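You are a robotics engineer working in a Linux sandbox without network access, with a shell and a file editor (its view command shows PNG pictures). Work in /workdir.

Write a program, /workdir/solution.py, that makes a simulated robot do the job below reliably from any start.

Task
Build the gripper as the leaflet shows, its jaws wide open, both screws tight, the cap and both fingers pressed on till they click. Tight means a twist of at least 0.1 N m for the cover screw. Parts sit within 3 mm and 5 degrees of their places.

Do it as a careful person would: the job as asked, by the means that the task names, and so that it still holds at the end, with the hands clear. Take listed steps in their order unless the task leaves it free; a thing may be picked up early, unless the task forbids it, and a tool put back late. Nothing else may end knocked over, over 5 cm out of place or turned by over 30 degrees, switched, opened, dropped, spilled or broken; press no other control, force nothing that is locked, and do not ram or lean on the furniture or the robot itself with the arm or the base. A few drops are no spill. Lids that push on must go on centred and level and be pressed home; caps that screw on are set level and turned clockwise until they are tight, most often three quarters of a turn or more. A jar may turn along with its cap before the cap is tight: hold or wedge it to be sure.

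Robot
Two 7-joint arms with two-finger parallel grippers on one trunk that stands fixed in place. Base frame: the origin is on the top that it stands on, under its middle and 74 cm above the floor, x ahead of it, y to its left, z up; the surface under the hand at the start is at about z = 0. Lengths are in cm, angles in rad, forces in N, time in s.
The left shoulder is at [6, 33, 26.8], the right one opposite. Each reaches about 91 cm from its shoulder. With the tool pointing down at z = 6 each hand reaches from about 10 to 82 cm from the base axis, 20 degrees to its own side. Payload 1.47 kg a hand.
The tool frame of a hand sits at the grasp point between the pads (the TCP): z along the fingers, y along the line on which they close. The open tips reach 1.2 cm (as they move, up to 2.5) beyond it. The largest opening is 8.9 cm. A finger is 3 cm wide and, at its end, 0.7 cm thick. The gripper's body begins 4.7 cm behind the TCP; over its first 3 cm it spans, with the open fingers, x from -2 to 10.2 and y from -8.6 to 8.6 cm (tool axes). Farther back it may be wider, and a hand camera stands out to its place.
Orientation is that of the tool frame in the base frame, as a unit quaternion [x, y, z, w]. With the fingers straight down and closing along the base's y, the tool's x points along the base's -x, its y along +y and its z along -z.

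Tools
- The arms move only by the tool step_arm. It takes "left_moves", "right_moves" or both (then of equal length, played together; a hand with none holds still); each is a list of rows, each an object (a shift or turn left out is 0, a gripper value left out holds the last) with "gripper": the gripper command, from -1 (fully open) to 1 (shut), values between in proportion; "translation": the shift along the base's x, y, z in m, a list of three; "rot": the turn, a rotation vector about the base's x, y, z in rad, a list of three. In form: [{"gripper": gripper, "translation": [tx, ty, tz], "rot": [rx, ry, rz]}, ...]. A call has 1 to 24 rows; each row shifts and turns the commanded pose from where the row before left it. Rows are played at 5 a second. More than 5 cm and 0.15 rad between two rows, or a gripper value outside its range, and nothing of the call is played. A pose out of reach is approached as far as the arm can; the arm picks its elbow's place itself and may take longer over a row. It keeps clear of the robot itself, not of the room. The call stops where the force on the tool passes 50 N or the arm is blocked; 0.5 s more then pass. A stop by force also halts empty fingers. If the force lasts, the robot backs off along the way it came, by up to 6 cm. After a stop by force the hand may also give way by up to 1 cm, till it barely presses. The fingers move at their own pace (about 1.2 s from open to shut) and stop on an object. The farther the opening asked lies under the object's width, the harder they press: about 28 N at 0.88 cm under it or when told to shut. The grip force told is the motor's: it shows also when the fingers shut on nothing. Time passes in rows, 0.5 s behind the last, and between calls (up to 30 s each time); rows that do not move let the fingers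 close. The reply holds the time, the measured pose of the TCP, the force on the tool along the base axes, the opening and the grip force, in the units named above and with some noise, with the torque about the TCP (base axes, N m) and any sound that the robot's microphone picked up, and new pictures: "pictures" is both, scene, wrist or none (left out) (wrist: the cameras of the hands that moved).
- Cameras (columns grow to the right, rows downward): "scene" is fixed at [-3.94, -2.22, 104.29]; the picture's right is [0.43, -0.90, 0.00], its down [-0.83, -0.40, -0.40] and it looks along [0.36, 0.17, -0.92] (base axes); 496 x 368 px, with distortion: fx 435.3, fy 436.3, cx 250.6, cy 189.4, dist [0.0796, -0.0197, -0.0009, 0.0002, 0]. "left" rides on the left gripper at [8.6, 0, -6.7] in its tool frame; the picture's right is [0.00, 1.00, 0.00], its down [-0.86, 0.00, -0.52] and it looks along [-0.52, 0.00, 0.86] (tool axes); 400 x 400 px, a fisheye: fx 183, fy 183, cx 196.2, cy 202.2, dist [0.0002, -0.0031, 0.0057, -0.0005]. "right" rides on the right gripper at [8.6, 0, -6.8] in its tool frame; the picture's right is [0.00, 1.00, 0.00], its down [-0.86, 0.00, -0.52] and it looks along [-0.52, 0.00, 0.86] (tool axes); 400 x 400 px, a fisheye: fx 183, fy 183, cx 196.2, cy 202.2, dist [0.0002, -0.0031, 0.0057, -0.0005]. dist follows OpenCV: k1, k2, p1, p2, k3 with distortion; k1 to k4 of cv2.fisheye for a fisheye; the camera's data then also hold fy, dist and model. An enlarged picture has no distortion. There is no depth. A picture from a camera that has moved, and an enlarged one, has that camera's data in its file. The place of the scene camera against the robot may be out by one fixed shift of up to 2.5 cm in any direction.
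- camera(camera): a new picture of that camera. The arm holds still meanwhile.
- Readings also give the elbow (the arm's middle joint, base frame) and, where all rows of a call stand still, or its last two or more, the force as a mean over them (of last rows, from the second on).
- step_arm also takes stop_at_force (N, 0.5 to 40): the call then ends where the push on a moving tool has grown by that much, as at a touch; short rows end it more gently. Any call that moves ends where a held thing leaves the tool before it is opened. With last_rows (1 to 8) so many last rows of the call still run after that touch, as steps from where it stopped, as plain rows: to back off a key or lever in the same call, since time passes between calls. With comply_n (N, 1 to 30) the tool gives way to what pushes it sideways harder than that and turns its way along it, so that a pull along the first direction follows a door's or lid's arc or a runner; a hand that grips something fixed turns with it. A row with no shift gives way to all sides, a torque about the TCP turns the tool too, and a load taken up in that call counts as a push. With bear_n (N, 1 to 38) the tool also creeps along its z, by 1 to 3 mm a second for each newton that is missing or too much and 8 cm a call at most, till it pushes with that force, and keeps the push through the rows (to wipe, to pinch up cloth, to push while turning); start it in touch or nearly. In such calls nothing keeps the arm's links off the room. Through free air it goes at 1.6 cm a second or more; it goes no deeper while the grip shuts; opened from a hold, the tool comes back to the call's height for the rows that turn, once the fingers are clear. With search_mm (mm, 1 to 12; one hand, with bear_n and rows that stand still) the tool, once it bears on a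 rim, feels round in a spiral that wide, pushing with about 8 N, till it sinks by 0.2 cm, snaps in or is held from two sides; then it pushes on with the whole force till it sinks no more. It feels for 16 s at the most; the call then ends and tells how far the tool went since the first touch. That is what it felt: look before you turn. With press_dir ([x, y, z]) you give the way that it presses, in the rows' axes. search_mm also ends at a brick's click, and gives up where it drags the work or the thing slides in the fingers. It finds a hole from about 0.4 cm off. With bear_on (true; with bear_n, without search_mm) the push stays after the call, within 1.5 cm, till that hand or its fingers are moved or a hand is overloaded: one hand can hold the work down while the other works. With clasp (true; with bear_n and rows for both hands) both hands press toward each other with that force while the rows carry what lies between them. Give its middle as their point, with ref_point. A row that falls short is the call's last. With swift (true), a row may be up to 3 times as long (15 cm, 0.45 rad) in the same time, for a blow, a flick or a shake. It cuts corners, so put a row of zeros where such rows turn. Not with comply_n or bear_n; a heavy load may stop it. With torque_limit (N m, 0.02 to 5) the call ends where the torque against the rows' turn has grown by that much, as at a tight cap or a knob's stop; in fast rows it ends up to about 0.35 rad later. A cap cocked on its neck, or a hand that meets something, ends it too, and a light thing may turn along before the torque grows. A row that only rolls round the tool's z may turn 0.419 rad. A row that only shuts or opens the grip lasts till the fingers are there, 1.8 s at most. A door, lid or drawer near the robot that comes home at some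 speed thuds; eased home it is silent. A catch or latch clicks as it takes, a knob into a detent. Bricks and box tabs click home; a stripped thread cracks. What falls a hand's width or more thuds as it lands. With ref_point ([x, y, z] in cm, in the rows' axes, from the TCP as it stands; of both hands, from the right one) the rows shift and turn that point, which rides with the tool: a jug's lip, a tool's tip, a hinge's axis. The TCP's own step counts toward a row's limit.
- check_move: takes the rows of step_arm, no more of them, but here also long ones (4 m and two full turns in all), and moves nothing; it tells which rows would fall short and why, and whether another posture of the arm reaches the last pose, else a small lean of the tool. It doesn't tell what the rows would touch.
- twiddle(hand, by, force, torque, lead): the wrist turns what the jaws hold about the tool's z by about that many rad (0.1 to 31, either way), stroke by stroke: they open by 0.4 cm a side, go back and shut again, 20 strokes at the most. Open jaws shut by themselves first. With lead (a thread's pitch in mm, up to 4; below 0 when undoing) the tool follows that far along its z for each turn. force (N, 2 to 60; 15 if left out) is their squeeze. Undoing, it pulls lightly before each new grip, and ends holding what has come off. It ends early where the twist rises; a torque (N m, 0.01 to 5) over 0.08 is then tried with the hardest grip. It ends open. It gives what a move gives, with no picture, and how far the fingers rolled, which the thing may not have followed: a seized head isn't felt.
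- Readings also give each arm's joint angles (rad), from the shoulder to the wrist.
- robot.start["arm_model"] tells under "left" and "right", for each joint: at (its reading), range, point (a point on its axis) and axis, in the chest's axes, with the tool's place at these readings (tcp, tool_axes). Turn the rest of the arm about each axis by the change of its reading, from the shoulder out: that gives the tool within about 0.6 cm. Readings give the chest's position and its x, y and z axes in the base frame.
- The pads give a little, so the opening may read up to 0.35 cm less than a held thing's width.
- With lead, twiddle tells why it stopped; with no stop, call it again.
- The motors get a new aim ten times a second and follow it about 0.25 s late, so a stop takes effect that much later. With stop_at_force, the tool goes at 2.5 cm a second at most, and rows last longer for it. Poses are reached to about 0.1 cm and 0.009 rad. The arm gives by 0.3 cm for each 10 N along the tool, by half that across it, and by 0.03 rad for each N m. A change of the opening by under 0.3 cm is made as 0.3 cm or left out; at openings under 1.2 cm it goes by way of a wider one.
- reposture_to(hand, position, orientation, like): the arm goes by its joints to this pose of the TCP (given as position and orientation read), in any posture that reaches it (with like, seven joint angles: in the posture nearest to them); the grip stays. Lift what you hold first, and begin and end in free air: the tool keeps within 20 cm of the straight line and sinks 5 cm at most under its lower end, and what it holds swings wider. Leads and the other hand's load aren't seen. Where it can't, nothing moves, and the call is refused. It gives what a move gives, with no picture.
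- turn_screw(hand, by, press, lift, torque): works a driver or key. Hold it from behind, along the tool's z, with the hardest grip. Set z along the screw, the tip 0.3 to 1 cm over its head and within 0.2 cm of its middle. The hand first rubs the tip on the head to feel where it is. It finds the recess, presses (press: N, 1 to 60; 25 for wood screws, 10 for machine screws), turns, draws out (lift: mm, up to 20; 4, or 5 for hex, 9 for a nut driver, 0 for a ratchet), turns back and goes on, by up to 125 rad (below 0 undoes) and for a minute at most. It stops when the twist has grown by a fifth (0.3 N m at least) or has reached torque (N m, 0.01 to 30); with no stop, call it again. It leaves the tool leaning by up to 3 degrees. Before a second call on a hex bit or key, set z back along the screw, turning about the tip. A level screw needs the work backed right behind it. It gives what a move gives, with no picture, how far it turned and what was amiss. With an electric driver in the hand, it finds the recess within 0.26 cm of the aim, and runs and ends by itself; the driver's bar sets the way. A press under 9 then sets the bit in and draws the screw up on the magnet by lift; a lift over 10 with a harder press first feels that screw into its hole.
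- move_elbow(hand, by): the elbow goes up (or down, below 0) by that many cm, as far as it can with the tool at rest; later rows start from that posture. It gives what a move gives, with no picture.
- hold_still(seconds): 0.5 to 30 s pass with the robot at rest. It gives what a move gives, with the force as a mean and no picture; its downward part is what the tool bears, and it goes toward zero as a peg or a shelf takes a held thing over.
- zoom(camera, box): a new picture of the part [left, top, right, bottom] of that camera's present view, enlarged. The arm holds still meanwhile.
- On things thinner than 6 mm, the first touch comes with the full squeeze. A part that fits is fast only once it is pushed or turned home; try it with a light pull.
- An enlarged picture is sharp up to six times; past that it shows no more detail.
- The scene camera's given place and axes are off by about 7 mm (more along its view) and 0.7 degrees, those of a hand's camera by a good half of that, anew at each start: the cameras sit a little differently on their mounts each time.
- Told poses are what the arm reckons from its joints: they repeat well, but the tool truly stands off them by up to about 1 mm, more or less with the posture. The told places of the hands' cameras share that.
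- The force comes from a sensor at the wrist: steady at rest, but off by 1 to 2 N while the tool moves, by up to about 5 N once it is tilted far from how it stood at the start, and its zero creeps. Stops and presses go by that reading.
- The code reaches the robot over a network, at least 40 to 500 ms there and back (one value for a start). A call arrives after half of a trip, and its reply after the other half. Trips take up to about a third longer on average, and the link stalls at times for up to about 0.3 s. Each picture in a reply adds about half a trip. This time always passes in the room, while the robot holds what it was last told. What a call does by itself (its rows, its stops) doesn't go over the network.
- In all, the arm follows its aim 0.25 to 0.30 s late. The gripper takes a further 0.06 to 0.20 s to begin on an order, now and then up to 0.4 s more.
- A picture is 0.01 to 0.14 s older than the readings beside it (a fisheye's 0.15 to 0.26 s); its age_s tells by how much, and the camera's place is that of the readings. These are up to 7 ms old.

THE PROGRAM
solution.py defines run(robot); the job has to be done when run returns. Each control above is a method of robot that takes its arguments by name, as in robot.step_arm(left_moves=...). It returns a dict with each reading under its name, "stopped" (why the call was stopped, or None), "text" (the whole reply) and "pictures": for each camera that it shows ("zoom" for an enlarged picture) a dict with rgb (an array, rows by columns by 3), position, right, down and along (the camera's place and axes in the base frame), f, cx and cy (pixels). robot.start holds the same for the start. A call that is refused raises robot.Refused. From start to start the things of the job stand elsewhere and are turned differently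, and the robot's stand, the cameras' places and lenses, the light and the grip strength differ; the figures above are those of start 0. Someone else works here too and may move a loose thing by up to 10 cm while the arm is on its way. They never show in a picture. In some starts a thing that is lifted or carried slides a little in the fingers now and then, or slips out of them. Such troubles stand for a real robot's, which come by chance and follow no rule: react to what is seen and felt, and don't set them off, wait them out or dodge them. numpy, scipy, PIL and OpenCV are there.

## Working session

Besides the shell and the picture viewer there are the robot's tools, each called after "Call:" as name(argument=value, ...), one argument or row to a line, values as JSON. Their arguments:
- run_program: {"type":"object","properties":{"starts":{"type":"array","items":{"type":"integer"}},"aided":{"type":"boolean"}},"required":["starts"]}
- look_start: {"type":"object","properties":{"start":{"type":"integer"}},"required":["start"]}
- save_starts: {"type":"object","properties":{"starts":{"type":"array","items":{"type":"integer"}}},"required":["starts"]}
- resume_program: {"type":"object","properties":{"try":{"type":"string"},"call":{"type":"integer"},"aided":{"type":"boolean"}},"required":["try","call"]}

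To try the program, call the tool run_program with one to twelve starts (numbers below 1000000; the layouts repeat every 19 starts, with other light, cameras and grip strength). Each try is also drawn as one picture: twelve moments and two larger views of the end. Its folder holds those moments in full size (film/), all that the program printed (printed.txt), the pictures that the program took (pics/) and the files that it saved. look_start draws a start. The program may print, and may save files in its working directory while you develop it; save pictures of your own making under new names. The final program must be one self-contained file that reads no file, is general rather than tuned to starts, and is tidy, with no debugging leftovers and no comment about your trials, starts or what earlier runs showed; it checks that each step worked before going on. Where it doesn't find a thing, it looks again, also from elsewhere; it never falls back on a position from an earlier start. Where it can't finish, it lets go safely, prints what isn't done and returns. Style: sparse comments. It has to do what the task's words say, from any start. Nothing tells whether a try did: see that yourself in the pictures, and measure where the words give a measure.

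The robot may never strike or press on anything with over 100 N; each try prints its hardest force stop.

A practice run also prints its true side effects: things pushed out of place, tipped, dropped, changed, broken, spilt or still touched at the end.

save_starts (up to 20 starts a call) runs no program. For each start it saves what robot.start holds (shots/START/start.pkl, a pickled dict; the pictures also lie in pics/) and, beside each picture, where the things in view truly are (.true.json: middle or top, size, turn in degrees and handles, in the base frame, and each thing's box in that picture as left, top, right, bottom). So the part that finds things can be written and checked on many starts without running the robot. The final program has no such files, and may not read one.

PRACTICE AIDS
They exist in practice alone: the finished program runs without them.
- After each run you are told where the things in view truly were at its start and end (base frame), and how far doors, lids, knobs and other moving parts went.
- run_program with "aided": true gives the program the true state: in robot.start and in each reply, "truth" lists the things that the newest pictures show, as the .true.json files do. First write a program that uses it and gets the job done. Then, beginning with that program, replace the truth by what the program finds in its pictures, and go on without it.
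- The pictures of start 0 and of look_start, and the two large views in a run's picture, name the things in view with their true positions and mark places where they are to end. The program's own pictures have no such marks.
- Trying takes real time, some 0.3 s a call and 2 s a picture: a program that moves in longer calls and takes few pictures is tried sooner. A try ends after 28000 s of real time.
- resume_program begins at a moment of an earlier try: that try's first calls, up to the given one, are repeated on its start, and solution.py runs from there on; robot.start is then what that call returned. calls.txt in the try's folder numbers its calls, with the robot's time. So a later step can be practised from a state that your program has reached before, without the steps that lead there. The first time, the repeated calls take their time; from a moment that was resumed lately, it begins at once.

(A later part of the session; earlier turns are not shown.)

```bash
cd /workdir && cat src/h_handle.py src/y_debug.py
```

```text
# ---------------------------------------------------------------- taking and putting down

HELD = (0.3, 0.1, 0.3, 0.03, 0.15, 0.03)       # how far a thing may stray in the jaws, along the tool's axes
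SEEN = (0.15, 0.15, 0.04, 0.005, 0.005, 0.03)  # how far a thing just measured may seem to have moved
PADS = shift(z=1.5)


class Hold:
    """A thing in a hand; 'T' is its pose in the tool frame."""

    def __init__(self, thing, T, width):
        self.thing, self.T, self.width = thing, T, width

    def model(self, tool, leeway=HELD, slip=np.eye(4)):
        """The thing as a model that turns about the pads."""
        return Model([(self.thing.kind.held, inv(PADS) @ self.T)], tool @ PADS @ slip, leeway, tool)


class Hands:
    def __init__(self, rig, scene):
        self.rig, self.scene, self.holds, self.tried = rig, scene, {}, []
        self.planner, self.rescuer = Planner(rig, scene, self.tried), Planner(rig, scene, self.tried, tight=True)

    def where(self, hand):
        return self.rig.tool(hand) @ self.holds[hand].T

    def tool_for(self, hand, T):
        return T @ inv(self.holds[hand].T)

    def gripping(self, hand):
        """Whether the hand still holds its thing; one that is gone is noted as lost."""
        hold = self.holds[hand]
        if self.rig.gap(hand) > hold.width / 2:
            return True
        self.scene.lost.append(carry(self.where(hand), hold.thing.kind.shape.middle))
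        self.forget(hand)
        self.rig.jaws(hand, WIDEST)
        return False

    def check(self, hand):
        if hand in self.holds and not self.gripping(hand):
            raise Failed("a thing left the jaws")

    def forget(self, hand):
        self.rig.load[hand] = NO_LOAD
        return self.holds.pop(hand).thing

    def move(self, hand, goal, step=4.0, **options):
        """A straight move that must not be cut short, unless by a touch that was asked for."""
        stopped = self.rig.line(hand, goal, step, **options)
        self.check(hand)
        if stopped and not ("stop_at_force" in options and stopped != "fell short"):
            raise Failed(stopped)
        return stopped

    def go(self, hand, poses, blocks):
        arrived = self.rig.reach(hand, poses, blocks)
        self.check(hand)
        if not arrived:
            raise Failed("no clear way")

    def close_on(self, hand, thing, T, width):
        rig, shape = self.rig, thing.kind.shape
        rig.jaws(hand, 0)
        rig.rest(hand)
        trace("closed", hand, thing.kind.name, "gap", rig.gap(hand), "width", width, rig.force(hand))
        if not min(width - 0.42, 0.8 * width) < rig.gap(hand) < width + 0.25:
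            rig.jaws(hand, max(opening(width), rig.gap(hand) + 0.8))
            return False
        self.holds[hand] = Hold(thing, inv(rig.tool(hand)) @ T, width)
        points = shape.points[::max(1, len(shape.points) // 50)]
        rig.load[hand] = np.c_[carry(self.holds[hand].T, points), np.full(len(points), 0.1)]
        return True

    def pick(self, thing, plan):
        rig, scene, hand, shape = self.rig, self.scene, plan.hand, thing.kind.shape
        thing.T, thing.seen_by = plan.poses[0], None
        tool, blocks = thing.T @ plan.grasp, scene.blocks([thing])
        way = way_clear(tool, way_out(tool), hand_balls(plan.gap), blocks)
        self.tried.append(plan)
        trace("pick", hand, thing.kind.name, "cost", plan.cost, "grasp", show(plan.grasp), "tool", show(tool))
        scene.park(other(hand))
        rig.jaws(hand, plan.gap)
        self.go(hand, [backed(tool, way, 6), tool], scene.blocks())
        model = Model(shape, thing.T, SEEN)
        views = fit([rig.snap(hand, thing.middle, min(shape.radius + 1.5, 9))], [model], 0.3, scene.screens([thing]), 0.01)
        trace("last look", show6(gap_between(thing.T, model.T)), model.share, model.length)
        sketch(views, [model], "last")
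        if model.share < min(0.5, 0.7 * thing.share) and model.length > 2:
            raise Failed(f"the {thing.kind.name} has moved")
        tool = model.T @ plan.grasp
        self.move(hand, backed(tool, way, 2.2), 1.0)
        self.move(hand, tool, 0.2, stop_at_force=5)
        trace("down", show6(gap_between(tool, rig.tool(hand))), rig.force(hand))
        if norm((rig.tool(hand) - tool)[:3, 3]) > 0.3 or not self.close_on(hand, thing, model.T, plan.width):
            self.move(hand, backed(tool, way, 6), 1.0)
            raise Failed(f"no grip on the {thing.kind.name}")
        scene.things.remove(thing)
        way = way_clear(tool, Z, np.vstack([hand_balls(plan.width), rig.load[hand]]), blocks)
        self.move(hand, backed(tool, way, 0.6), 0.3)
        self.move(hand, backed(tool, way, 6), 1.5)

    def let_go(self, hand, rise=5.0):
        """Opens the jaws and draws them up; the thing is loose again."""
        width, T = self.holds[hand].width, self.where(hand)
        thing = self.forget(hand)
        thing.T, tool = T, self.rig.aim[hand]
        self.scene.things.append(thing)
        self.rig.jaws(hand, opening(width))
        self.move(hand, backed(tool, way_out(tool), 1.0), 0.35)
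        self.move(hand, backed(tool, way_out(tool), rise), 1.5)
        return thing

    def find_held(self, hand, views, leeway):
        """The model of the held thing, which may have slid, that fits the pictures best."""
        hold, tool, before, found = self.holds[hand], self.rig.tool(hand), self.where(hand), []
        shape = hold.thing.kind.held
        pitches = sorted(np.linspace(-0.2, 0.2, 3 + 4 * (shape.radius > 8)), key=abs)
        for x, z, pitch in itertools.product((0, -0.5, 0.5), (0, 0.5, -0.5, 1.0), pitches):
            model = hold.model(tool, leeway, shift(x, 0, z) @ turn(Y, pitch))
            fit(views, [model], 0.35 + leeway[1] / 2, self.scene.screens(), 0.01)
            slid = norm(carry(model.first, shape.middle) - carry(before, shape.middle))
            found.append((model.gain - 0.08 * slid * model.length, model))
            if model.share > 0.66 + 0.08 * slid:
                break
        best = max(found, key=lambda f: f[0])[1]
        trace("held", len(views), show6(gap_between(hold.T, inv(tool) @ best.first)), best.share, best.length, len(found))
        sketch(views, [best], "held")
        return best

    def measure_held(self, hand):
        """Corrects the pose of the held part from the hand's own camera, which cannot tell the screwdriver's pitch."""
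        hold = self.holds[hand]
        shape = hold.thing.kind.shape
        if hold.thing.kind is not DRIVER:
            model = self.find_held(hand, [self.rig.snap(hand, carry(self.where(hand), shape.middle), min(shape.radius + 1.2, 9))], HELD)
            hold.T = inv(self.rig.tool(hand)) @ model.first if model.share > 0.5 else hold.T

    def put(self, hand, goal):
        """Sets the held thing down at the goal."""
        tool = self.tool_for(hand, goal)
        self.go(hand, [backed(tool, Z, 6), tool], self.scene.blocks())
        self.measure_held(hand)
        tool = self.tool_for(hand, goal)
        self.move(hand, backed(tool, Z, 1.5), 1.0)
        self.move(hand, tool, 0.12, stop_at_force=5)
        return self.let_go(hand)

    def hand_over(self, giver, plan, roll):
        """Passes the held thing to the other hand, which takes it as planned. Tells whether the arms could meet."""
        rig, scene, taker, thing = self.rig, self.scene, plan.hand, self.holds[giver].thing
        taken = roll @ plan.grasp
        T = self.planner.meeting(giver, inv(self.holds[giver].T), taken, opening(plan.width))
        if T is None:
            return False
        tool = self.tool_for(giver, T)
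        scene.park(taker)
        self.go(giver, [tool, tool @ shift(z=-7)], scene.blocks())
        self.measure_held(giver)
        rig.jaws(taker, WIDEST)
        shape, held, giving = thing.kind.held, self.where(giver), hand_blocks(rig.tool(giver), rig.gap(giver))
        middle, half = carry(held, shape.middle) - 3 * (thing.kind is DRIVER) * held[:3, 2], min(shape.radius + 2.5, 11)
        edgewise = [middle + side * axis for side in SIDES for axis in rig.tool(giver)[:3, (0, 2)].T]
        views = scene.look(taker, middle, half, [(16 + half, 1.0, 0.6, 1.4, 0.2)], avoid=giving, apart=edgewise)
        if views:
            model = self.find_held(giver, views, (0.5, 0.15, 0.5, 0.02, 0.15, 0.02))
            held = model.first if model.share > 0.5 else held
        tool = held @ taken
        self.go(taker, [tool @ shift(z=-8), tool], scene.blocks() + giving)
        if thing.kind is not DRIVER:
            self.move(taker, tool @ shift(z=-5), 1.0)
            views.append(rig.snap(taker, middle, half))
            model = Model(shape, held, (0.3, 0.3, 0.3, 0.05, 0.05, 0.05))
            for slack in (0.5, 0.15):
                fit(views, [model], slack, wobble=0.05)
            trace("handover", show6(gap_between(held, model.T)), model.share, model.length)
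            sketch(views, [model], "handover")
            held = model.T if model.share > 0.5 else held
        self.check(giver)
        tool = held @ taken
        rig.jaws(taker, opening(plan.width))
        self.move(taker, tool @ shift(z=-4), 1.0)
        self.move(taker, tool, 0.2, stop_at_force=4)
        if norm((rig.tool(taker) - tool)[:3, 3]) > 0.3 or not self.close_on(taker, thing, held @ roll, plan.width):
            self.move(taker, tool @ shift(z=-8), 1.0)
            raise Failed(f"the other hand got no grip on the {thing.kind.name}")
        rig.jaws(giver, opening(self.holds[giver].width) + 0.5)
        self.forget(giver)
        self.move(giver, rig.aim[giver] @ shift(z=-7), 1.0)
        self.check(taker)
        scene.park(giver)
        return True

    def take(self, thing, goals, among=True):
        """Gets the thing into a hand that can bring it to one of the goals; gives that hand and that goal."""
        planner, scene = self.planner, self.scene
        for _ in range(2):
            start = planner.end(thing, thing.kind.twins(thing.T))
            plan, passed = planner.direct(thing, start, goals, among), None
            if plan is None:
                goal = planner.end(thing, goals, among)
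                ways = [lambda: planner.staging(thing, start, goal), lambda: planner.relay(thing, start, goal)]
                first, second = ways[::-1] if thing.kind is DRIVER or len(self.tried) % 4 == 3 else ways
                plan, passed = first() or second() or (None, None)
            if plan is None:
                self.make_room(thing)
                raise Failed(f"no way to take the {thing.kind.name} as it lay")
            if plan.hand == thing.seen_by:
                break
            if not scene.inspect(plan.hand, thing):
                scene.lose(thing)
                raise Failed(f"the {thing.kind.name} has moved")
        if thing.kind is DRIVER and scene.driver_rest is None:
            scene.driver_rest = thing.T
        self.pick(thing, plan)
        if passed == "down":
            self.put(plan.hand, plan.poses[1])
            raise Failed(f"the {thing.kind.name} had to be laid down first")
        if passed:
            if not self.hand_over(plan.hand, *passed):
                raise Failed("the hands cannot meet")
            plan = passed[0]
        return plan.hand, plan.poses[-1]

    def make_room(self, thing):
        """Measures what lies next to the thing; once that is done, moves the thing or else a neighbour into the open."""
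        scene = self.scene
        apart = {t: norm(t.middle - thing.middle) - t.kind.shape.radius - thing.kind.shape.radius for t in scene.strays()}
        near = sorted((t for t in apart if t is not thing and apart[t] < 5), key=apart.get)
        for neighbour in near:
            if not neighbour.seen_by:
                return scene.inspect(scene.nearer_hand(neighbour.middle), neighbour) or scene.things.remove(neighbour)
        for loose in [thing, *near]:
            if plan := self.rescuer.aside(loose):
                self.pick(loose, plan)
                return self.put(plan.hand, plan.poses[1])
        thing.seen_by, thing.sure = None, thing.sure / 2
        return None

    def empty(self):
        """Lifts a hand that is still among the things, and lays down whatever the hands hold."""
        for hand in HANDS:
            tool, balls = self.rig.tool(hand), np.vstack([hand_balls(self.rig.gap(hand)), self.rig.load[hand]])
            if clearance(placed(tool[None], balls), self.scene.blocks())[0] < 0.5:
                self.rig.line(hand, backed(tool, Z, 5), 0.6)
        for hand in list(self.holds):
            self.rig.rest(hand, 8)
            if self.gripping(hand):
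                self.lay_down(hand)

    def abandon(self):
        """Lowers what could not be laid in a chosen place until it touches, and lets go."""
        for hand in list(self.holds):
            tool = self.rig.aim[hand]
            self.rig.line(hand, backed(tool, Z, -tool[2, 3]), 0.4, stop_at_force=4)
            self.let_go(hand)

    def lay_down(self, hand):
        """Lays a tool in its place if that can be done, and anything else in the open."""
        scene, kind = self.scene, self.holds[hand].thing.kind
        scene.park(other(hand))
        if kind is DRIVER and self.put_or_pass(hand, kind.twins(scene.driver_rest)):
            return
        hand = hand if hand in self.holds else other(hand)
        goals = [T for down in kind.downs for place in scene.free_places(kind, kind.lying(down)) for T in kind.twins(place)]
        if not (self.put_or_pass(hand, goals) or hand in self.holds and self.put_any(hand, goals, (1.5, 3))):
            raise Failed(f"no place to lay the {kind.name} down")

    def put_or_pass(self, hand, goals):
        """Sets the held thing down at one of the goals, through the other hand if need be. Tells whether it could."""
        planner, hold = self.planner, self.holds[hand]
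        if self.put_any(hand, goals, (0.08, 0.3, 0.7)):
            return True
        end = planner.end(hold.thing, goals[::1 + len(goals) // 50])
        passed = planner.receive(other(hand), hold.thing, *planner.beside(hold.thing, inv(hold.T), hold.width, end), end)
        return passed and self.hand_over(hand, *passed) and self.put_any(other(hand), goals, (0.08, 0.3, 0.7, 1.5))

    def put_any(self, hand, goals, rises):
        """Sets the held thing down at one of the goals, from as low as the hand has room for. Tells whether it could."""
        blocks, balls = self.scene.blocks(), hand_balls(opening(self.holds[hand].width))
        for rise in rises:
            tools = shift(z=rise) @ np.array(goals) @ inv(self.holds[hand].T)
            ease = np.where(clearance(placed(tools, balls), blocks) > 0.05, tools[:, 2, 2] + self.rig.arms[hand].stretch(tools), np.inf)
            for i in np.argsort(ease)[:12]:
                if np.isfinite(ease[i]) and self.rig.postures(hand, [backed(tools[i], Z, 6), tools[i]], blocks):
                    return self.put(hand, shift(z=rise) @ goals[i])
        return None


# DEBUG-BEGIN
import os as _os, pickle as _pickle, time as _time
_COUNT = [0, 0, 0.0]
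np.set_printoptions(precision=2, suppress=True, linewidth=200)
def trace(*a):
    with open("trace.txt", "a") as f:
        print("c%d v%d t%.0f cpu%.0f" % (_COUNT[1], _COUNT[0], _COUNT[2], _time.process_time()), *[("%.2f" % x if isinstance(x, float) else x) for x in a], file=f)
def called(name, arguments, reply):
    _COUNT[1] += 1; _COUNT[2] = reply.get("time", _COUNT[2])
    with open("replies.txt", "a") as f:
        print("== c%d" % _COUNT[1], name, {k: (v if "moves" not in k else "%d x %s" % (len(v), v[0])) for k, v in arguments.items()}, file=f)
        print(reply["text"] if name != "zoom" else "", file=f)
    extra = {k: v for k, v in reply.items() if not k.startswith(("left", "right", "chest", "text", "time", "pictures", "stopped (")) and v is not None and name != "zoom"}
    if extra: trace("  reply", name, str({k: v for k, v in extra.items() if not k.startswith("stopped in")}).replace("the force on the tool changed by as much as was asked; the commanded pose now lies on the row's line, as far along as the tool got", "touch"))
def keep(view, rig, hand):
    _COUNT[0] += 1
    view.number = _COUNT[0]
    _os.makedirs("views", exist_ok=True)
    cv2.imwrite("views/%03d.jpg" % _COUNT[0], view.rgb[..., ::-1], [cv2.IMWRITE_JPEG_QUALITY, 97])
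    _pickle.dump(dict(f=view.f, centre=view.centre, told=view.told, mount=view.mount.copy(), tools=[(rig.tool(h), rig.gap(h)) for h in HANDS], hand=hand), open("views/%03d.pkl" % _COUNT[0], "wb"))
def show(T): return np.r_[T[:3,3],np.degrees(heading(T[:3,0])),np.degrees(angle_between(T[:3,2],Z))].round(2)
def show6(d): return (d * (1, 1, 1, 57.3, 57.3, 57.3)).round(2)
def _kinds(): return {k.name: k for k in globals().values() if isinstance(k, Kind)}
def sketch(views, models, name):
    names = {id(s): n for n, k in _kinds().items() for s in (k.shape, k.held)}
    with open("fits.pkl", "ab") as f:
        _pickle.dump(dict(name=name, views=[(v.number, v.drift) for v in views], models=[[(names[id(s)], T) for s, T in m.placed()] for m in models]), f)
def checkpoint(job, name):
    name = "%s_%d" % (name.replace(" ", "_"), _COUNT[1])
    trace("checkpoint", name)
    sc, rig = job.scene, job.rig
    start = dict(rig.robot.start)
    _pickle.dump(dict(count=list(_COUNT), start=start, mount=rig.mount, parked=rig.parked, aim=rig.aim, hints=[(p, [k.name for k in ks]) for p, ks in sc.hints], astray=sc.body_astray, rest=sc.driver_rest, lost=sc.lost, duds=sc.duds, state={k: v for k, v in rig.state.items() if k != "pictures"},
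                      things=[(t.kind.name, {k: v for k, v in vars(t).items() if k not in ("kind", "host")}) for t in sc.things],
                      extra={k: v for k, v in vars(job).items() if k not in ("rig", "scene", "hands")}), open("check_%s.pkl" % name.replace(" ", "_"), "wb"))
class _Resumed:
    def __init__(self, robot, start): self._robot, self.start = robot, start
    def __getattr__(self, name): return getattr(self._robot, name)
def restore(robot, path):
    d = _pickle.load(open(path, "rb"))
    job = Job(_Resumed(robot, d["start"]))
    rig, sc = job.rig, job.scene
    rig.state.update(d["state"])
    _COUNT[:] = d["count"]
    for h in HANDS: rig.mount[h][:] = d["mount"][h]
    rig.aim, sc.hints, sc.duds = d["aim"], [(h[0], [_kinds()[n] for n in h[1]]) if len(h) == 2 else (h, SMALL) for h in d["hints"]], d["duds"]
    rig.parked = d.get("parked", {h: np.array([s * 0.9, -0.45, 0, 1.6, 0, 1.1, 0]) for h, s in zip(HANDS, (1, -1))})
    for n, v in d["things"]:
        t = Thing(_kinds()[n], None); vars(t).update(v); sc.things.append(t)
    vars(job).update(d["extra"]); sc.body_astray = d.get("astray", False)
    sc.driver_rest = d["rest"] if "rest" in d else sc.one(DRIVER).T
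    sc.lost = [p[1] if len(p) == 2 else p for p in d.get("lost", [])]; sc.surveyed = True
    return job
# DEBUG-END
```

```bash
cd /workdir && sed -n 295,378p src/e_motion.py; cat src/i_job.py
```

```text
            good &= clearance(arm.balls(after), blocks) > 0
            cost = np.maximum(cost, arm.strain(after))
        cost = cost + 0.12 * norm(q - now, axis=1) + 0.6 * (np.abs(after[:, 5]) < 0.2)
        for barred in [p for h, p in self.barred if h == hand]:
            good &= np.abs(q - barred).max(1) > 0.3
        return [(cost[i], q[i]) for i in np.argsort(cost) if good[i]]

    def route(self, hand, goal, blocks):
        """Postures that lead to the goal posture in clear joint moves, or None."""
        arm, start = self.arms[hand], self.joints(hand)
        ends = self.room(hand, np.array([start, goal]), blocks)

        def advance(a, b, margin):
            q = np.linspace(a, b, 4 + int(np.abs(b - a).max() / 0.05))
            at = arm.tool(q)[:, :3, 3]
            needed = np.minimum(margin, np.min([min(e, 0.8 * e) - 0.1 + 0.08 * margin * norm(at - arm.tool(p)[0, :3, 3], axis=1)
                                                for e, p in zip(ends, (start, goal))], axis=0))
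            clear = self.room(hand, q, blocks) > needed
            return b if clear.all() else q[max(0, clear.argmin() - 3)]

        def withdrawn(q):
            T = arm.tool(q)[0]
            inward = unit((arm.foot - T[:3, 3]) * (1, 1, 0))
            ways = [rise * (Z + k * inward) for k in (0, 0.5, -1) for rise in (5, 10, 16, 22)]
            ways += [10 * (np.cos(a) * X + np.sin(a) * Y + 0.3 * Z) for a in np.arange(6) * PI / 3]
            return arm.solve(np.array([shift(*way) @ T for way in ways]), [q] * len(ways), 12)[0]

        def shortened(path, margin):
            if len(path) == 1:
                return []
            far = next((i for i in range(len(path) - 1, 1, -1) if advance(path[0], path[i], margin) is path[i]), 1)
            return [path[far]] + shortened(path[far:], margin)

        if advance(start, goal, 2.5) is goal:
            return [goal]
        for margin, attempts in ((2.5, 70), (1.2, 250)):
            trees = [[[end, q] for q in withdrawn(end) if advance(end, q, margin) is q] + [[end]] for end in (start, goal)]
            for attempt in range(attempts):
                branches = [tree[attempt % len(tree)] for tree in trees]
                meeting = branches[1][-1]
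                if attempt >= 12:
                    meeting = self.random.normal((branches[0][-1] + meeting) / 2, min(0.1 + 0.012 * attempt, 1)).clip(*arm.limits.T)
                    branches = [min(tree, key=lambda branch: norm((branch[-1] - meeting)[:6])) for tree in trees]
                for tree, branch in zip(trees, branches):
                    tree.append(branch + [advance(branch[-1], meeting, margin)])
                if all(tree[-1][-1] is meeting for tree in trees):
                    return shortened(trees[0][-1] + trees[1][-1][-2::-1], margin)
        return None

    def swing(self, hand, goal, q):
        """One joint move; where the robot will not plan it, the tool is led along the same way. Tells whether it arrived."""
        try:
            stopped = self.call("reposture_to", hand=hand, position=goal[:3, 3].tolist(), like=q.tolist(),
                                orientation=Rotation.from_matrix(goal[:3, :3]).as_quat().tolist())["stopped"]
            self.aim[hand] = self.tool(hand) if stopped else goal.copy()
            return not stopped
        except Refusal:
            start = self.joints(hand)
            way = [self.aim[hand], *self.arms[hand].tool(np.linspace(start, q, 3 + int(np.abs(q - start).max() / 0.3))[1:-1]), goal]
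            for behind, ahead in zip(way, way[1:]):
                if self.line(hand, ahead, 3.0):
                    trace("refused", hand, q, "stuck", self.joints(hand) - q)
                    self.line(hand, behind, 3.0)
                    return False
            trace("refused", hand, q, "glided", self.joints(hand) - q)
            return np.abs(self.joints(hand) - q).max() < 0.7

    def travel(self, hand, goal, q, blocks):
        """Goes through free air to the goal pose, in posture q. Tells whether it arrived."""
        arm, path = self.arms[hand], self.route(hand, q, blocks)
        if path is None:
            return False
        stops = [p for a, b in zip([self.joints(hand)] + path, path) for p in np.linspace(a, b, 2 + int(np.abs(b - a).max() / 1.3))[1:]]
        if all(self.swing(hand, arm.tool(p)[0], p) for p in stops[:-1]) and self.swing(hand, goal, q):
            return True
        self.barred.append((hand, q))
        return False

    def reach(self, hand, poses, blocks, gap=None):
        """Travels to the first pose, in a posture fit for the others."""
        return any(self.travel(hand, poses[0], q, blocks) for _, q in self.postures(hand, poses, blocks, gap)[:4])

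    # ---- pictures


# ---------------------------------------------------------------- the job

# A step: the part, what it goes on, its places there, how high above them it starts to go in, and the push for that.
Step = collections.namedtuple("Step", "kind host seats entry force")
HALF_TURNS = (np.eye(4), turn(Z, PI))
STEPS = [
    Step(SLIDE, BODY, [R @ shift(-POST, 0, FLOOR) for R in HALF_TURNS], 1.1, 4),
    Step(PINION, BODY, [shift(z=FLOOR)], 3.9, 4),
    Step(COVER, BODY, [shift(z=RIM)], 2.3, 6),
    Step(SCREW, BODY, [R @ shift(HOLE, 0, 6.18) for R in HALF_TURNS], 0.62, 3),
    Step(BUSH, BODY, [shift(z=6.08)], 1.45, 6),
    Step(CAP, BODY, [shift(z=7.77)], 1.03, 15),
    Step(FINGER, SLIDE, [shift(z=1.98)], 1.42, 8),
    Step(PAD, FINGER, [shift(1.03, 0, 2.41)], 2.15, 5),
]
CLICKING, SEATED = (CAP, FINGER), (0.3, 0.3, 0.3, 0.1, 0.1, 0.1)
SCREW_HOME, PITCH_RADIUS = 5.61, 1.25
AJAR = 0.18                      # a slide that stands in by more is not wide open
STROKE, TIGHT = 1.5 * PI, 0.2    # a turn of the screwdriver, and the twist in N m at which it ends


class Gauge:
    """The cameras' watch over a held thing and the built part that it goes on."""

    def __init__(self, hands, hand, host):
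        self.rig, self.scene, self.hands, self.hand, self.host = hands.rig, hands.scene, hands, hand, host
        self.drifts = {hand: np.zeros(3)}

    def bring_observer(self, point, leans, apart_from, avoid):
        if any(self.scene.take_view(other(self.hand), point, 0.45, 23, some, apart_from, avoid=avoid) for some in (leans, (0.65, 1.35, 0.45))):
            self.drifts[other(self.hand)] = np.zeros(3)

    def fit(self, point, half, models, slack, unsure=()):
        """Fits the models and the assembly in new pictures."""
        views = [self.rig.snap(h, point, half) for h in self.drifts]
        for view, drift in zip(views, self.drifts.values()):
            view.drift = drift
        views = self.scene.register(views, models, slack, (0.01, 0.25)[:len(views)], unsure)
        self.drifts = {h: view.drift for h, view in zip(self.drifts, views)}
        return views

    def compare(self, point, half, slack):
        """Corrects the poses of the held thing and of its host."""
        hold, tool, screens = self.hands.holds[self.hand], self.rig.tool(self.hand), self.scene.screens()
        held, slides = hold.model(tool), self.scene.built(SLIDE) if hold.thing.kind is PINION and half > 6 else []
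        views = self.fit(point, half, [held], slack, slides)
        self.hands.check(self.hand)
        if len(views) > 1 and (held.least < 0.62 or slack > 0.35):
            hold.T = inv(tool) @ held.first
            ray = unit(hold.T[:3, 3] - self.rig.eye(self.hand)[:3, 3])
            pivot = 0.9 * (hold.thing.kind is DRIVER) / hold.T[2, 3]
            tries = [hold.model(tool, HELD, turn(Y, d * ray[0] * pivot) @ shift(*d * ray * (1 - pivot * hold.T[2, 3], 1, 1)))
                     for d in (0, -0.35, 0.35, -0.7, 0.7, -1.1, 1.1)]
            for model in tries:
                fit(views, [model], 0.2, screens, 0.001)
            trace("  along", np.array([m.gain for m in tries]))
            held = max(tries, key=lambda m: m.gain + 0.02 * m.length * (m is tries[0]))
        trace("compare", show6(gap_between(hold.T, inv(tool) @ held.first)), held.share, held.least, held.length)
        if held.share < 0.45:
            raise Failed(f"the {hold.thing.kind.name} has shifted in the jaws")
        hold.T = inv(tool) @ held.first
        for member in [self.host] if self.host.kind in (SLIDE, FINGER) else slides:
            self.scene.measure_jaw(views, member, slack, held.placed())
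        if slides and len(views) > 1 and max(self.scene.shortfalls()) > 1.3 * AJAR:
            raise Failed("a slide has moved")
        return views


class Job:
    def __init__(self, robot):
        self.rig = Rig(robot)
        self.scene = Scene(self.rig)
        self.hands, self.driver_out, self.checked = Hands(self.rig, self.scene), False, False

    def open_seats(self, step):
        """The places of this step that are still empty, as (host, seat)."""
        taken = [t.middle for t in self.scene.built(step.kind)]
        return [(host, seat) for host in self.scene.built(step.host) for seat in step.seats
                if all(norm(carry(host.T @ seat, step.kind.shape.middle) - p) > 2 for p in taken)]

    def loose(self, kind):
        """The built parts of this kind that are still to be pressed or screwed home."""
        return [t for t in self.scene.built(kind) if kind in (SCREW, *CLICKING) and not t.fast]

    # ---- putting parts in

    def build_in(self, step):
        kind, thing, seats = step.kind, self.scene.seek(step.kind), self.open_seats(step)
        if any(self.has_fallen_in(thing, *place) for place in seats):
            return
        mesh = turn(Z, np.mean(self.scene.shortfalls()) / PITCH_RADIUS if kind is PINION else 0)
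        hand, goal = self.hands.take(thing, [T for host, seat in seats for T in kind.twins(host.T @ seat @ mesh)])
        host = min(seats, key=lambda s: norm(carry(s[0].T @ s[1], kind.shape.middle) - carry(goal, kind.shape.middle)))[0]
        gauge, seat = Gauge(self.hands, hand, host), inv(host.T) @ goal
        self.insert(gauge, step, seat)
        clicked = "snap" in self.rig.heard
        self.hands.let_go(hand)
        part = Model(kind.shape, host.T @ seat, SEATED)
        gauge.fit(thing.middle, max(4.5, kind.shape.radius + 1.5), [part], 0.4)
        if not self.accept(thing, part, host.seat @ seat):
            raise Failed(f"the {kind.name} does not sit in its place")
        thing.fast = clicked
        self.scene.park(other(hand))

    def has_fallen_in(self, thing, host, seat):
        scene, shape = self.scene, thing.kind.shape
        if norm(thing.middle - carry(host.T @ seat, shape.middle)) > 0.8:
            return False
        part = Model(shape, thing.T, SEATED)
        scene.register(scene.look(thing.seen_by, thing.middle, 8, [(22, 0.7, 0.4)] * 2, scene.things), [part])
        return self.accept(thing, part, host.seat @ seat)

    def insert(self, gauge, step, seat):
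        rig, hands, hand, host, kind = self.rig, self.hands, gauge.hand, gauge.host, step.kind

        def tool_at(height, twist=0.0):
            goal = host.T @ shift(z=height) @ seat @ turn(Z, twist)
            return hands.tool_for(hand, goal if kind.period else kind.twin(goal, hands.where(hand)))

        def mouth():
            return carry(host.T, np.r_[seat[:2, 3], step.seats[0][2, 3] + step.entry])

        def left():
            return (rig.tool(hand) - tool_at(0))[2, 3]

        near, enough = max(3.0, kind.shape.radius + 1.5), min(0.4, step.entry - 0.35)
        first = hands.tool_for(hand, host.T @ seat)
        hands.go(hand, [backed(first, Z, step.entry + 4), first], self.scene.blocks())
        hands.measure_held(hand)
        views = gauge.compare((mouth() + self.scene.one(BODY).T[:3, 3] + 6 * Z) / 2, 9, 0.5)
        hands.move(hand, tool_at(step.entry + 1.5), 0.8)
        gauge.bring_observer(mouth() + 0.7 * Z, (1.1, 0.95, 0.8), [views[0].camera[:3, 3]],
                             hand_blocks(tool_at(0), rig.gap(hand) + 1) + hand_blocks(tool_at(6), rig.gap(hand)))
        gauge.compare(mouth(), max(near, 6.5), 0.5)
        for twist in (0, 0.09, -0.09, 0.2) if kind is PINION else (0, 0, 0):
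            hands.move(hand, tool_at(step.entry + 0.35, twist), 0.2)
            gauge.compare(mouth(), near, 0.3)
            hands.move(hand, tool_at(step.entry + 0.12, twist), 0.1)
            rig.heard = ""
            hands.move(hand, tool_at(-0.6 * (kind is CAP), twist), 0.1, stop_at_force=step.force)
            trace("  descent", "left", left(), show6(gap_between(rig.tool(hand), tool_at(0))), rig.force(hand))
            if enough < left() and (kind is not PINION or left() > 1.3):
                rig.feel_in(hand, max(8, step.force))
                hands.check(hand)
                trace("  felt", "left", left(), show6(gap_between(rig.tool(hand), tool_at(0))), rig.force(hand))
            if left() < enough or "snap" in rig.heard:
                return
            sketch([rig.snap(h, mouth(), near) for h in HANDS], [Model(kind.shape, hands.where(hand), FREE), self.scene.assembly()], "stuck")
            hands.move(hand, backed(rig.aim[hand], Z, step.entry + 0.8 - left()), 0.3)
            rig.rest(hand)
        raise Failed(f"the {kind.name} does not go in")

    def accept(self, thing, part, wanted):
        """Notes the thing as built in, if its model sits where it is wanted on the body."""
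        scene, kind, thing.T = self.scene, thing.kind, part.T
        found = kind.twin(inv(scene.one(BODY).T) @ part.T, wanted)
        off = gap_between(wanted @ pose(kind.shape.middle), found @ pose(kind.shape.middle))
        trace("verify", kind.name, show6(off), part.share, part.least, "body", show(scene.one(BODY).T))
        if part.share < 0.5 or norm(off[:2]) > 0.25 or abs(off[2]) > 0.3 or norm(off[3:5 if kind is PINION else 6]) > 0.08:
            return False
        thing.seat = swung(found @ pose(kind.shape.middle), Z, wanted[:3, 2]) @ pose(-kind.shape.middle)
        scene.move_body(scene.one(BODY).T)
        return True

    def measure_height(self, views, thing, guesses, screens=()):
        """Corrects how high a built part sits, and gives that height."""
        body = self.scene.one(BODY).T
        tries = [Model(thing.kind.shape, body @ shift(z=z - thing.seat[2, 3]) @ thing.seat, (0.02, 0.02, 0.2, 0.01, 0.01, 0.01)) for z in guesses]
        for model in tries:
            fit(views, [model], 0.1, self.scene.screens([thing]) + list(screens), 0.001)
        thing.T = max(tries, key=lambda m: m.share).T
        thing.seat = inv(body) @ thing.T
        trace("height", show(thing.seat), np.array([m.share for m in tries]))
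        return thing.seat[2, 3]

    # ---- pressing

    def stand_over(self, point, yaws, gap):
        """Brings a hand's fingertips 4 cm above the point; gives that hand and its pose there."""
        rig, scene, ranked = self.rig, self.scene, []
        for hand, yaw in itertools.product(HANDS, yaws):
            tool = shift(*point + (4 + tip_reach(gap)) * Z) @ tool_down(yaw)
            found = rig.postures(hand, [tool, backed(tool, Z, -5)], scene.blocks(), gap, alone=True)
            ranked += [(cost + 0.1 * norm(point - rig.arms[hand].foot), hand, tool) for cost, _ in found[:1]]
        if not ranked:
            raise Failed("no hand reaches the gripper")
        _, hand, tool = min(ranked, key=lambda r: r[0])
        scene.park(other(hand))
        rig.jaws(hand, gap)
        self.hands.go(hand, [tool, backed(tool, Z, -5)], scene.blocks())
        return hand, tool

    def press_home(self, thing):
        """Presses on a part with the shut jaws until it clicks."""
        rig, scene, hands, step = self.rig, self.scene, self.hands, next(s for s in STEPS if s.kind is thing.kind)
        home = step.seats[0][2, 3] + FLOOR * (step.host is SLIDE)
        top = np.array([0.1 * (thing.kind is FINGER), 0, thing.kind.shape.high[2]])
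        hand, tool = self.stand_over(carry(thing.T, top), heading(thing.T[:3, 0]) + np.arange(4) * PI / 2, 0)
        Gauge(hands, hand, thing).fit(thing.middle, 8, [], 0.5)
        tool[:3, 3], rig.heard = carry(thing.T, top) + tip_reach(0) * Z, ""
        hands.move(hand, backed(tool, Z, 0.6), 0.8)
        for force in (28, 38):
            if "snap" not in rig.heard:
                rig.line(hand, backed(tool, Z, -0.085 * force), 0.13, stop_at_force=force)
                trace("  press", force, (rig.tool(hand) - tool)[:3, 3], rig.force(hand), rig.heard)
        hands.move(hand, backed(tool, Z, 5), 1.0)
        if "snap" not in rig.heard:
            rig.jaws(hand, WIDEST)
            views = scene.look(hand, thing.middle, 5, [(18, 1.0, 0.8, 0.6)] * 2, scene.built())
            if not views or self.measure_height(scene.register(views), thing, home + np.arange(4) * 0.1) > home + 0.06:
                raise Failed(f"the {thing.kind.name} does not click home")
        thing.fast, thing.seat[2, 3] = True, home

    def spread_jaws(self):
        """Opens a hand between the pads, or between the posts of the bare slides, until both stand at their stops."""
        rig, hands, body = self.rig, self.hands, self.scene.one(BODY)
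        top, inner, gap = (12.47, POST - 1.72, 0.0) if self.scene.built(PAD) else (8.3, POST - 0.5, 1.6)
        hand, tool = self.stand_over(carry(body.T, top * Z), heading(body.T[:3, 0]) + PI / 2 * np.array(SIDES), gap)
        Gauge(hands, hand, body).fit(carry(body.T, 8 * Z), 8, [], 0.5)

        def tips_in(gap):
            return pose(carry(body.T, (top - 0.6 + tip_reach(gap)) * Z), tool[:3, :3])

        hands.move(hand, backed(tips_in(gap), Z, 1.6), 0.8)
        if not hands.move(hand, tips_in(gap), 0.15, stop_at_force=3):
            for gap in 2 * inner - 1.35 - np.array([2.2, 1.0, 0.4, 0]):
                hands.move(hand, tips_in(gap), 0.3)
                rig.jaws(hand, gap)
                trace("  spread", gap, rig.gap(hand), rig.force(hand), rig.state[hand + "_finger_force"])
            rig.jaws(hand, gap - 0.8)
        hands.move(hand, backed(rig.aim[hand], Z, 5), 0.8)
        self.scene.review()

    def check_jaws(self):
        self.scene.review()
        for allowed in (AJAR / 2, AJAR):
            trace("jaws", np.array(self.scene.shortfalls()))
            if max(self.scene.shortfalls()) > allowed:
                self.spread_jaws()
        if max(self.scene.shortfalls()) > 1.3 * AJAR:
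            raise Failed("the jaws are not wide open")
        self.checked = True

    # ---- the screws

    def tighten(self):
        hands, driver, poses = self.hands, self.scene.seek(DRIVER), self.hands.planner.grasps(DRIVER).poses
        behind = (poses[:, 2, 2] < -0.999) & (np.abs(poses[:, 0, 3]) < 0.1) & (poses[:, 2, 3] > 18)
        self.driver_out = True
        hand, _ = hands.take(driver, DRIVER.twins(self.loose(SCREW)[0].T @ shift(z=2.2))[::3], behind)
        for screw in self.loose(SCREW):
            self.drive(Gauge(hands, hand, screw))

    def return_driver(self):
        """Sees that the screwdriver lies where it was found, and lays it there if it does not."""
        driver, rest = self.scene.seek(DRIVER), self.scene.driver_rest
        astray = norm((driver.middle - carry(rest, DRIVER.shape.middle))[:2]) > 3.5 or angle_between(driver.T[:3, 2], rest[:3, 2]) > 0.35
        if astray:
            self.hands.lay_down(self.hands.take(driver, DRIVER.twins(shift(z=0.08) @ rest)[::2])[0])
        self.driver_out = astray

    def drive(self, gauge):
        rig, scene, hands, hand, screw = self.rig, self.scene, self.hands, gauge.hand, gauge.host
        hold = hands.holds[hand]

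        def head():
            return carry(screw.T, SCREW.shape.high * Z)

        def tool_at(height, yaw):
            return pose(head() + height * Z, swung(tool_down(yaw) @ hold.T, Z, Z)[:3, :3]) @ inv(hold.T)

        def roll(start, end):
            for yaw in np.linspace(start, end, 3)[1:]:
                hands.move(hand, tool_at(1.0, yaw), 1.5)

        yaw = min(np.arange(24) * PI / 12,
                  key=lambda a: min([c + abs(q[6]) for c, q in rig.postures(hand, [tool_at(1, a)], scene.blocks())] + [99]))
        hands.go(hand, [tool_at(5, yaw), tool_at(0, yaw)], scene.blocks())
        first = yaw + rig.arms[hand].roll_sense * rig.joints(hand)[6] + STROKE / 2
        last = first - STROKE
        for at in np.linspace(yaw, last, 3)[1:]:
            hands.move(hand, tool_at(5, at), 1.5)
        gauge.compare(head() + 3 * Z, 10, 0.7)
        hands.move(hand, tool_at(3, last), 0.8)
        gauge.bring_observer(head() + 0.2 * Z, (1.2, 1.05, 0.9), [head() + side * rig.tool(hand)[:3, 1] + 0.5 * Z for side in SIDES],
                             blocks_of([rod(12, 22, 60), rod(8, 18, 22)], shift(*head())))
        gauge.compare(head() + 4 * Z, 10, 0.6)
        hands.move(hand, tool_at(1.0, last), 0.5)
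        stalled = False
        for _ in range(12):
            views = gauge.compare(head() + 2 * Z, 5, 0.5)
            height = self.measure_height(views, screw, SCREW_HOME + np.arange(4) * 0.14, [(DRIVER.shape, hands.where(hand))])
            if stalled and height < SCREW_HOME + 0.18:
                screw.fast = True
                hands.move(hand, backed(rig.aim[hand], Z, 3), 1.0)
                return scene.park(other(hand))
            if angle_between(hold.T[:3, 2], -Z) > 0.2:
                raise Failed("the screwdriver sits askew in the jaws")
            # The camera's error turns with the hand: two sights of the screw give its true axis.
            seen = complex(*head()[:2])
            roll(last, first)
            gauge.compare(head() + 2 * Z, 5, 0.4)
            axis = (complex(*head()[:2]) - np.exp(1j * STROKE) * seen) / (1 - np.exp(1j * STROKE))
            hands.move(hand, tool_at(0.2, first), 0.15)
            hands.move(hand, tool_at(-1.2, first), 0.08, stop_at_force=2)
            trace("driver in tool", show(hold.T), "depth", (head() - hands.where(hand)[:3, 3]), "axis", np.array([axis.real, axis.imag]) - head()[:2], "q7", rig.joints(hand)[6])
            point = np.array([axis.real, axis.imag, head()[2]])
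            stalled = (any(rig.twist(hand, point, STROKE / 3, 8, 0.07) for _ in range(3))
                       and any(rig.twist(hand, point, 0.3, 12, max(0.03, TIGHT - rig.torque(hand))) for _ in range(2)))
            hands.move(hand, backed(rig.aim[hand], Z, 1.2), 0.4)
            rig.rest(hand)
            roll(last + wrap(heading(-rig.tool(hand)[:3, 0]) - last - STROKE / 2) + STROKE / 2, last)
        raise Failed("a screw does not get tight")

    # ---- the whole

    def next_task(self):
        """What is to be done next, as its description and its doing; or None."""
        if self.scene.body_astray:
            return "looking the assembly over", self.scene.find_body_again
        for step in STEPS:
            loose = self.loose(step.kind)
            if loose and step.kind in CLICKING:
                return f"pressing a {step.kind.name} home", lambda: self.press_home(loose[0])
            if self.open_seats(step) and step.kind is PINION and max(self.scene.shortfalls()) > AJAR:
                return "opening the jaws", self.spread_jaws
            if self.open_seats(step):
                return f"putting a {step.kind.name} in", lambda: self.build_in(step)
            if loose:
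                return "tightening the screws", self.tighten
            if self.driver_out and step.kind is SCREW:
                return "putting the screwdriver back", self.return_driver
        if not self.checked:
            return "checking the jaws", self.check_jaws
        return None

    def work(self):
        tries = collections.Counter()
        while task := self.next_task():
            progress = task[0], len(self.scene.built()), sum(t.fast for t in self.scene.built())
            tries[progress] += 1
            if tries[progress] > 12:
                raise Failed(f"{task[0]} does not succeed")
            if tries[progress] == 1 and not self.scene.body_astray:
                self.hands.tried.clear()
                self.rig.barred.clear()
            try:
                self.hands.empty()
                checkpoint(self, task[0].split()[2 if " a " in task[0] else 0])
                task[1]()
            except Failed as why:
                trace("RETRY", why)
                print(f"While {task[0]}: {why}.")
                self.scene.body_astray |= tries[progress] % 4 == 0

    def undone(self):
        if not self.scene.surveyed:
            return ["everything"]
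        missing = {step.kind.name: step.kind.count - len(self.scene.built(step.kind)) for step in STEPS}
        return ([f"{count} x {name} not built in" for name, count in missing.items() if count]
                + [f"a {t.kind.name} not made fast" for step in STEPS for t in self.loose(step.kind)]
                + [text for text, applies in (("screwdriver not seen back in its place", self.driver_out),
                                              ("jaws not seen to be wide open", not self.checked)) if applies])

    def withdraw(self):
        """Lets go of what is held and takes both hands away."""
        for action in (self.hands.empty, self.hands.empty, self.hands.abandon, lambda: self.scene.park("left"), lambda: self.scene.park("right")):
            try:
                action()
            except Failed as why:
                print("While withdrawing:", why)


def run(robot):
    job = Job(robot)
    try:
        job.scene.survey()
        job.work()
    except Failed as why:
        print("Stopped:", why)
    job.withdraw()
    print("Not done: " + "; ".join(job.undone()) if job.undone() else "The gripper is built.")
```

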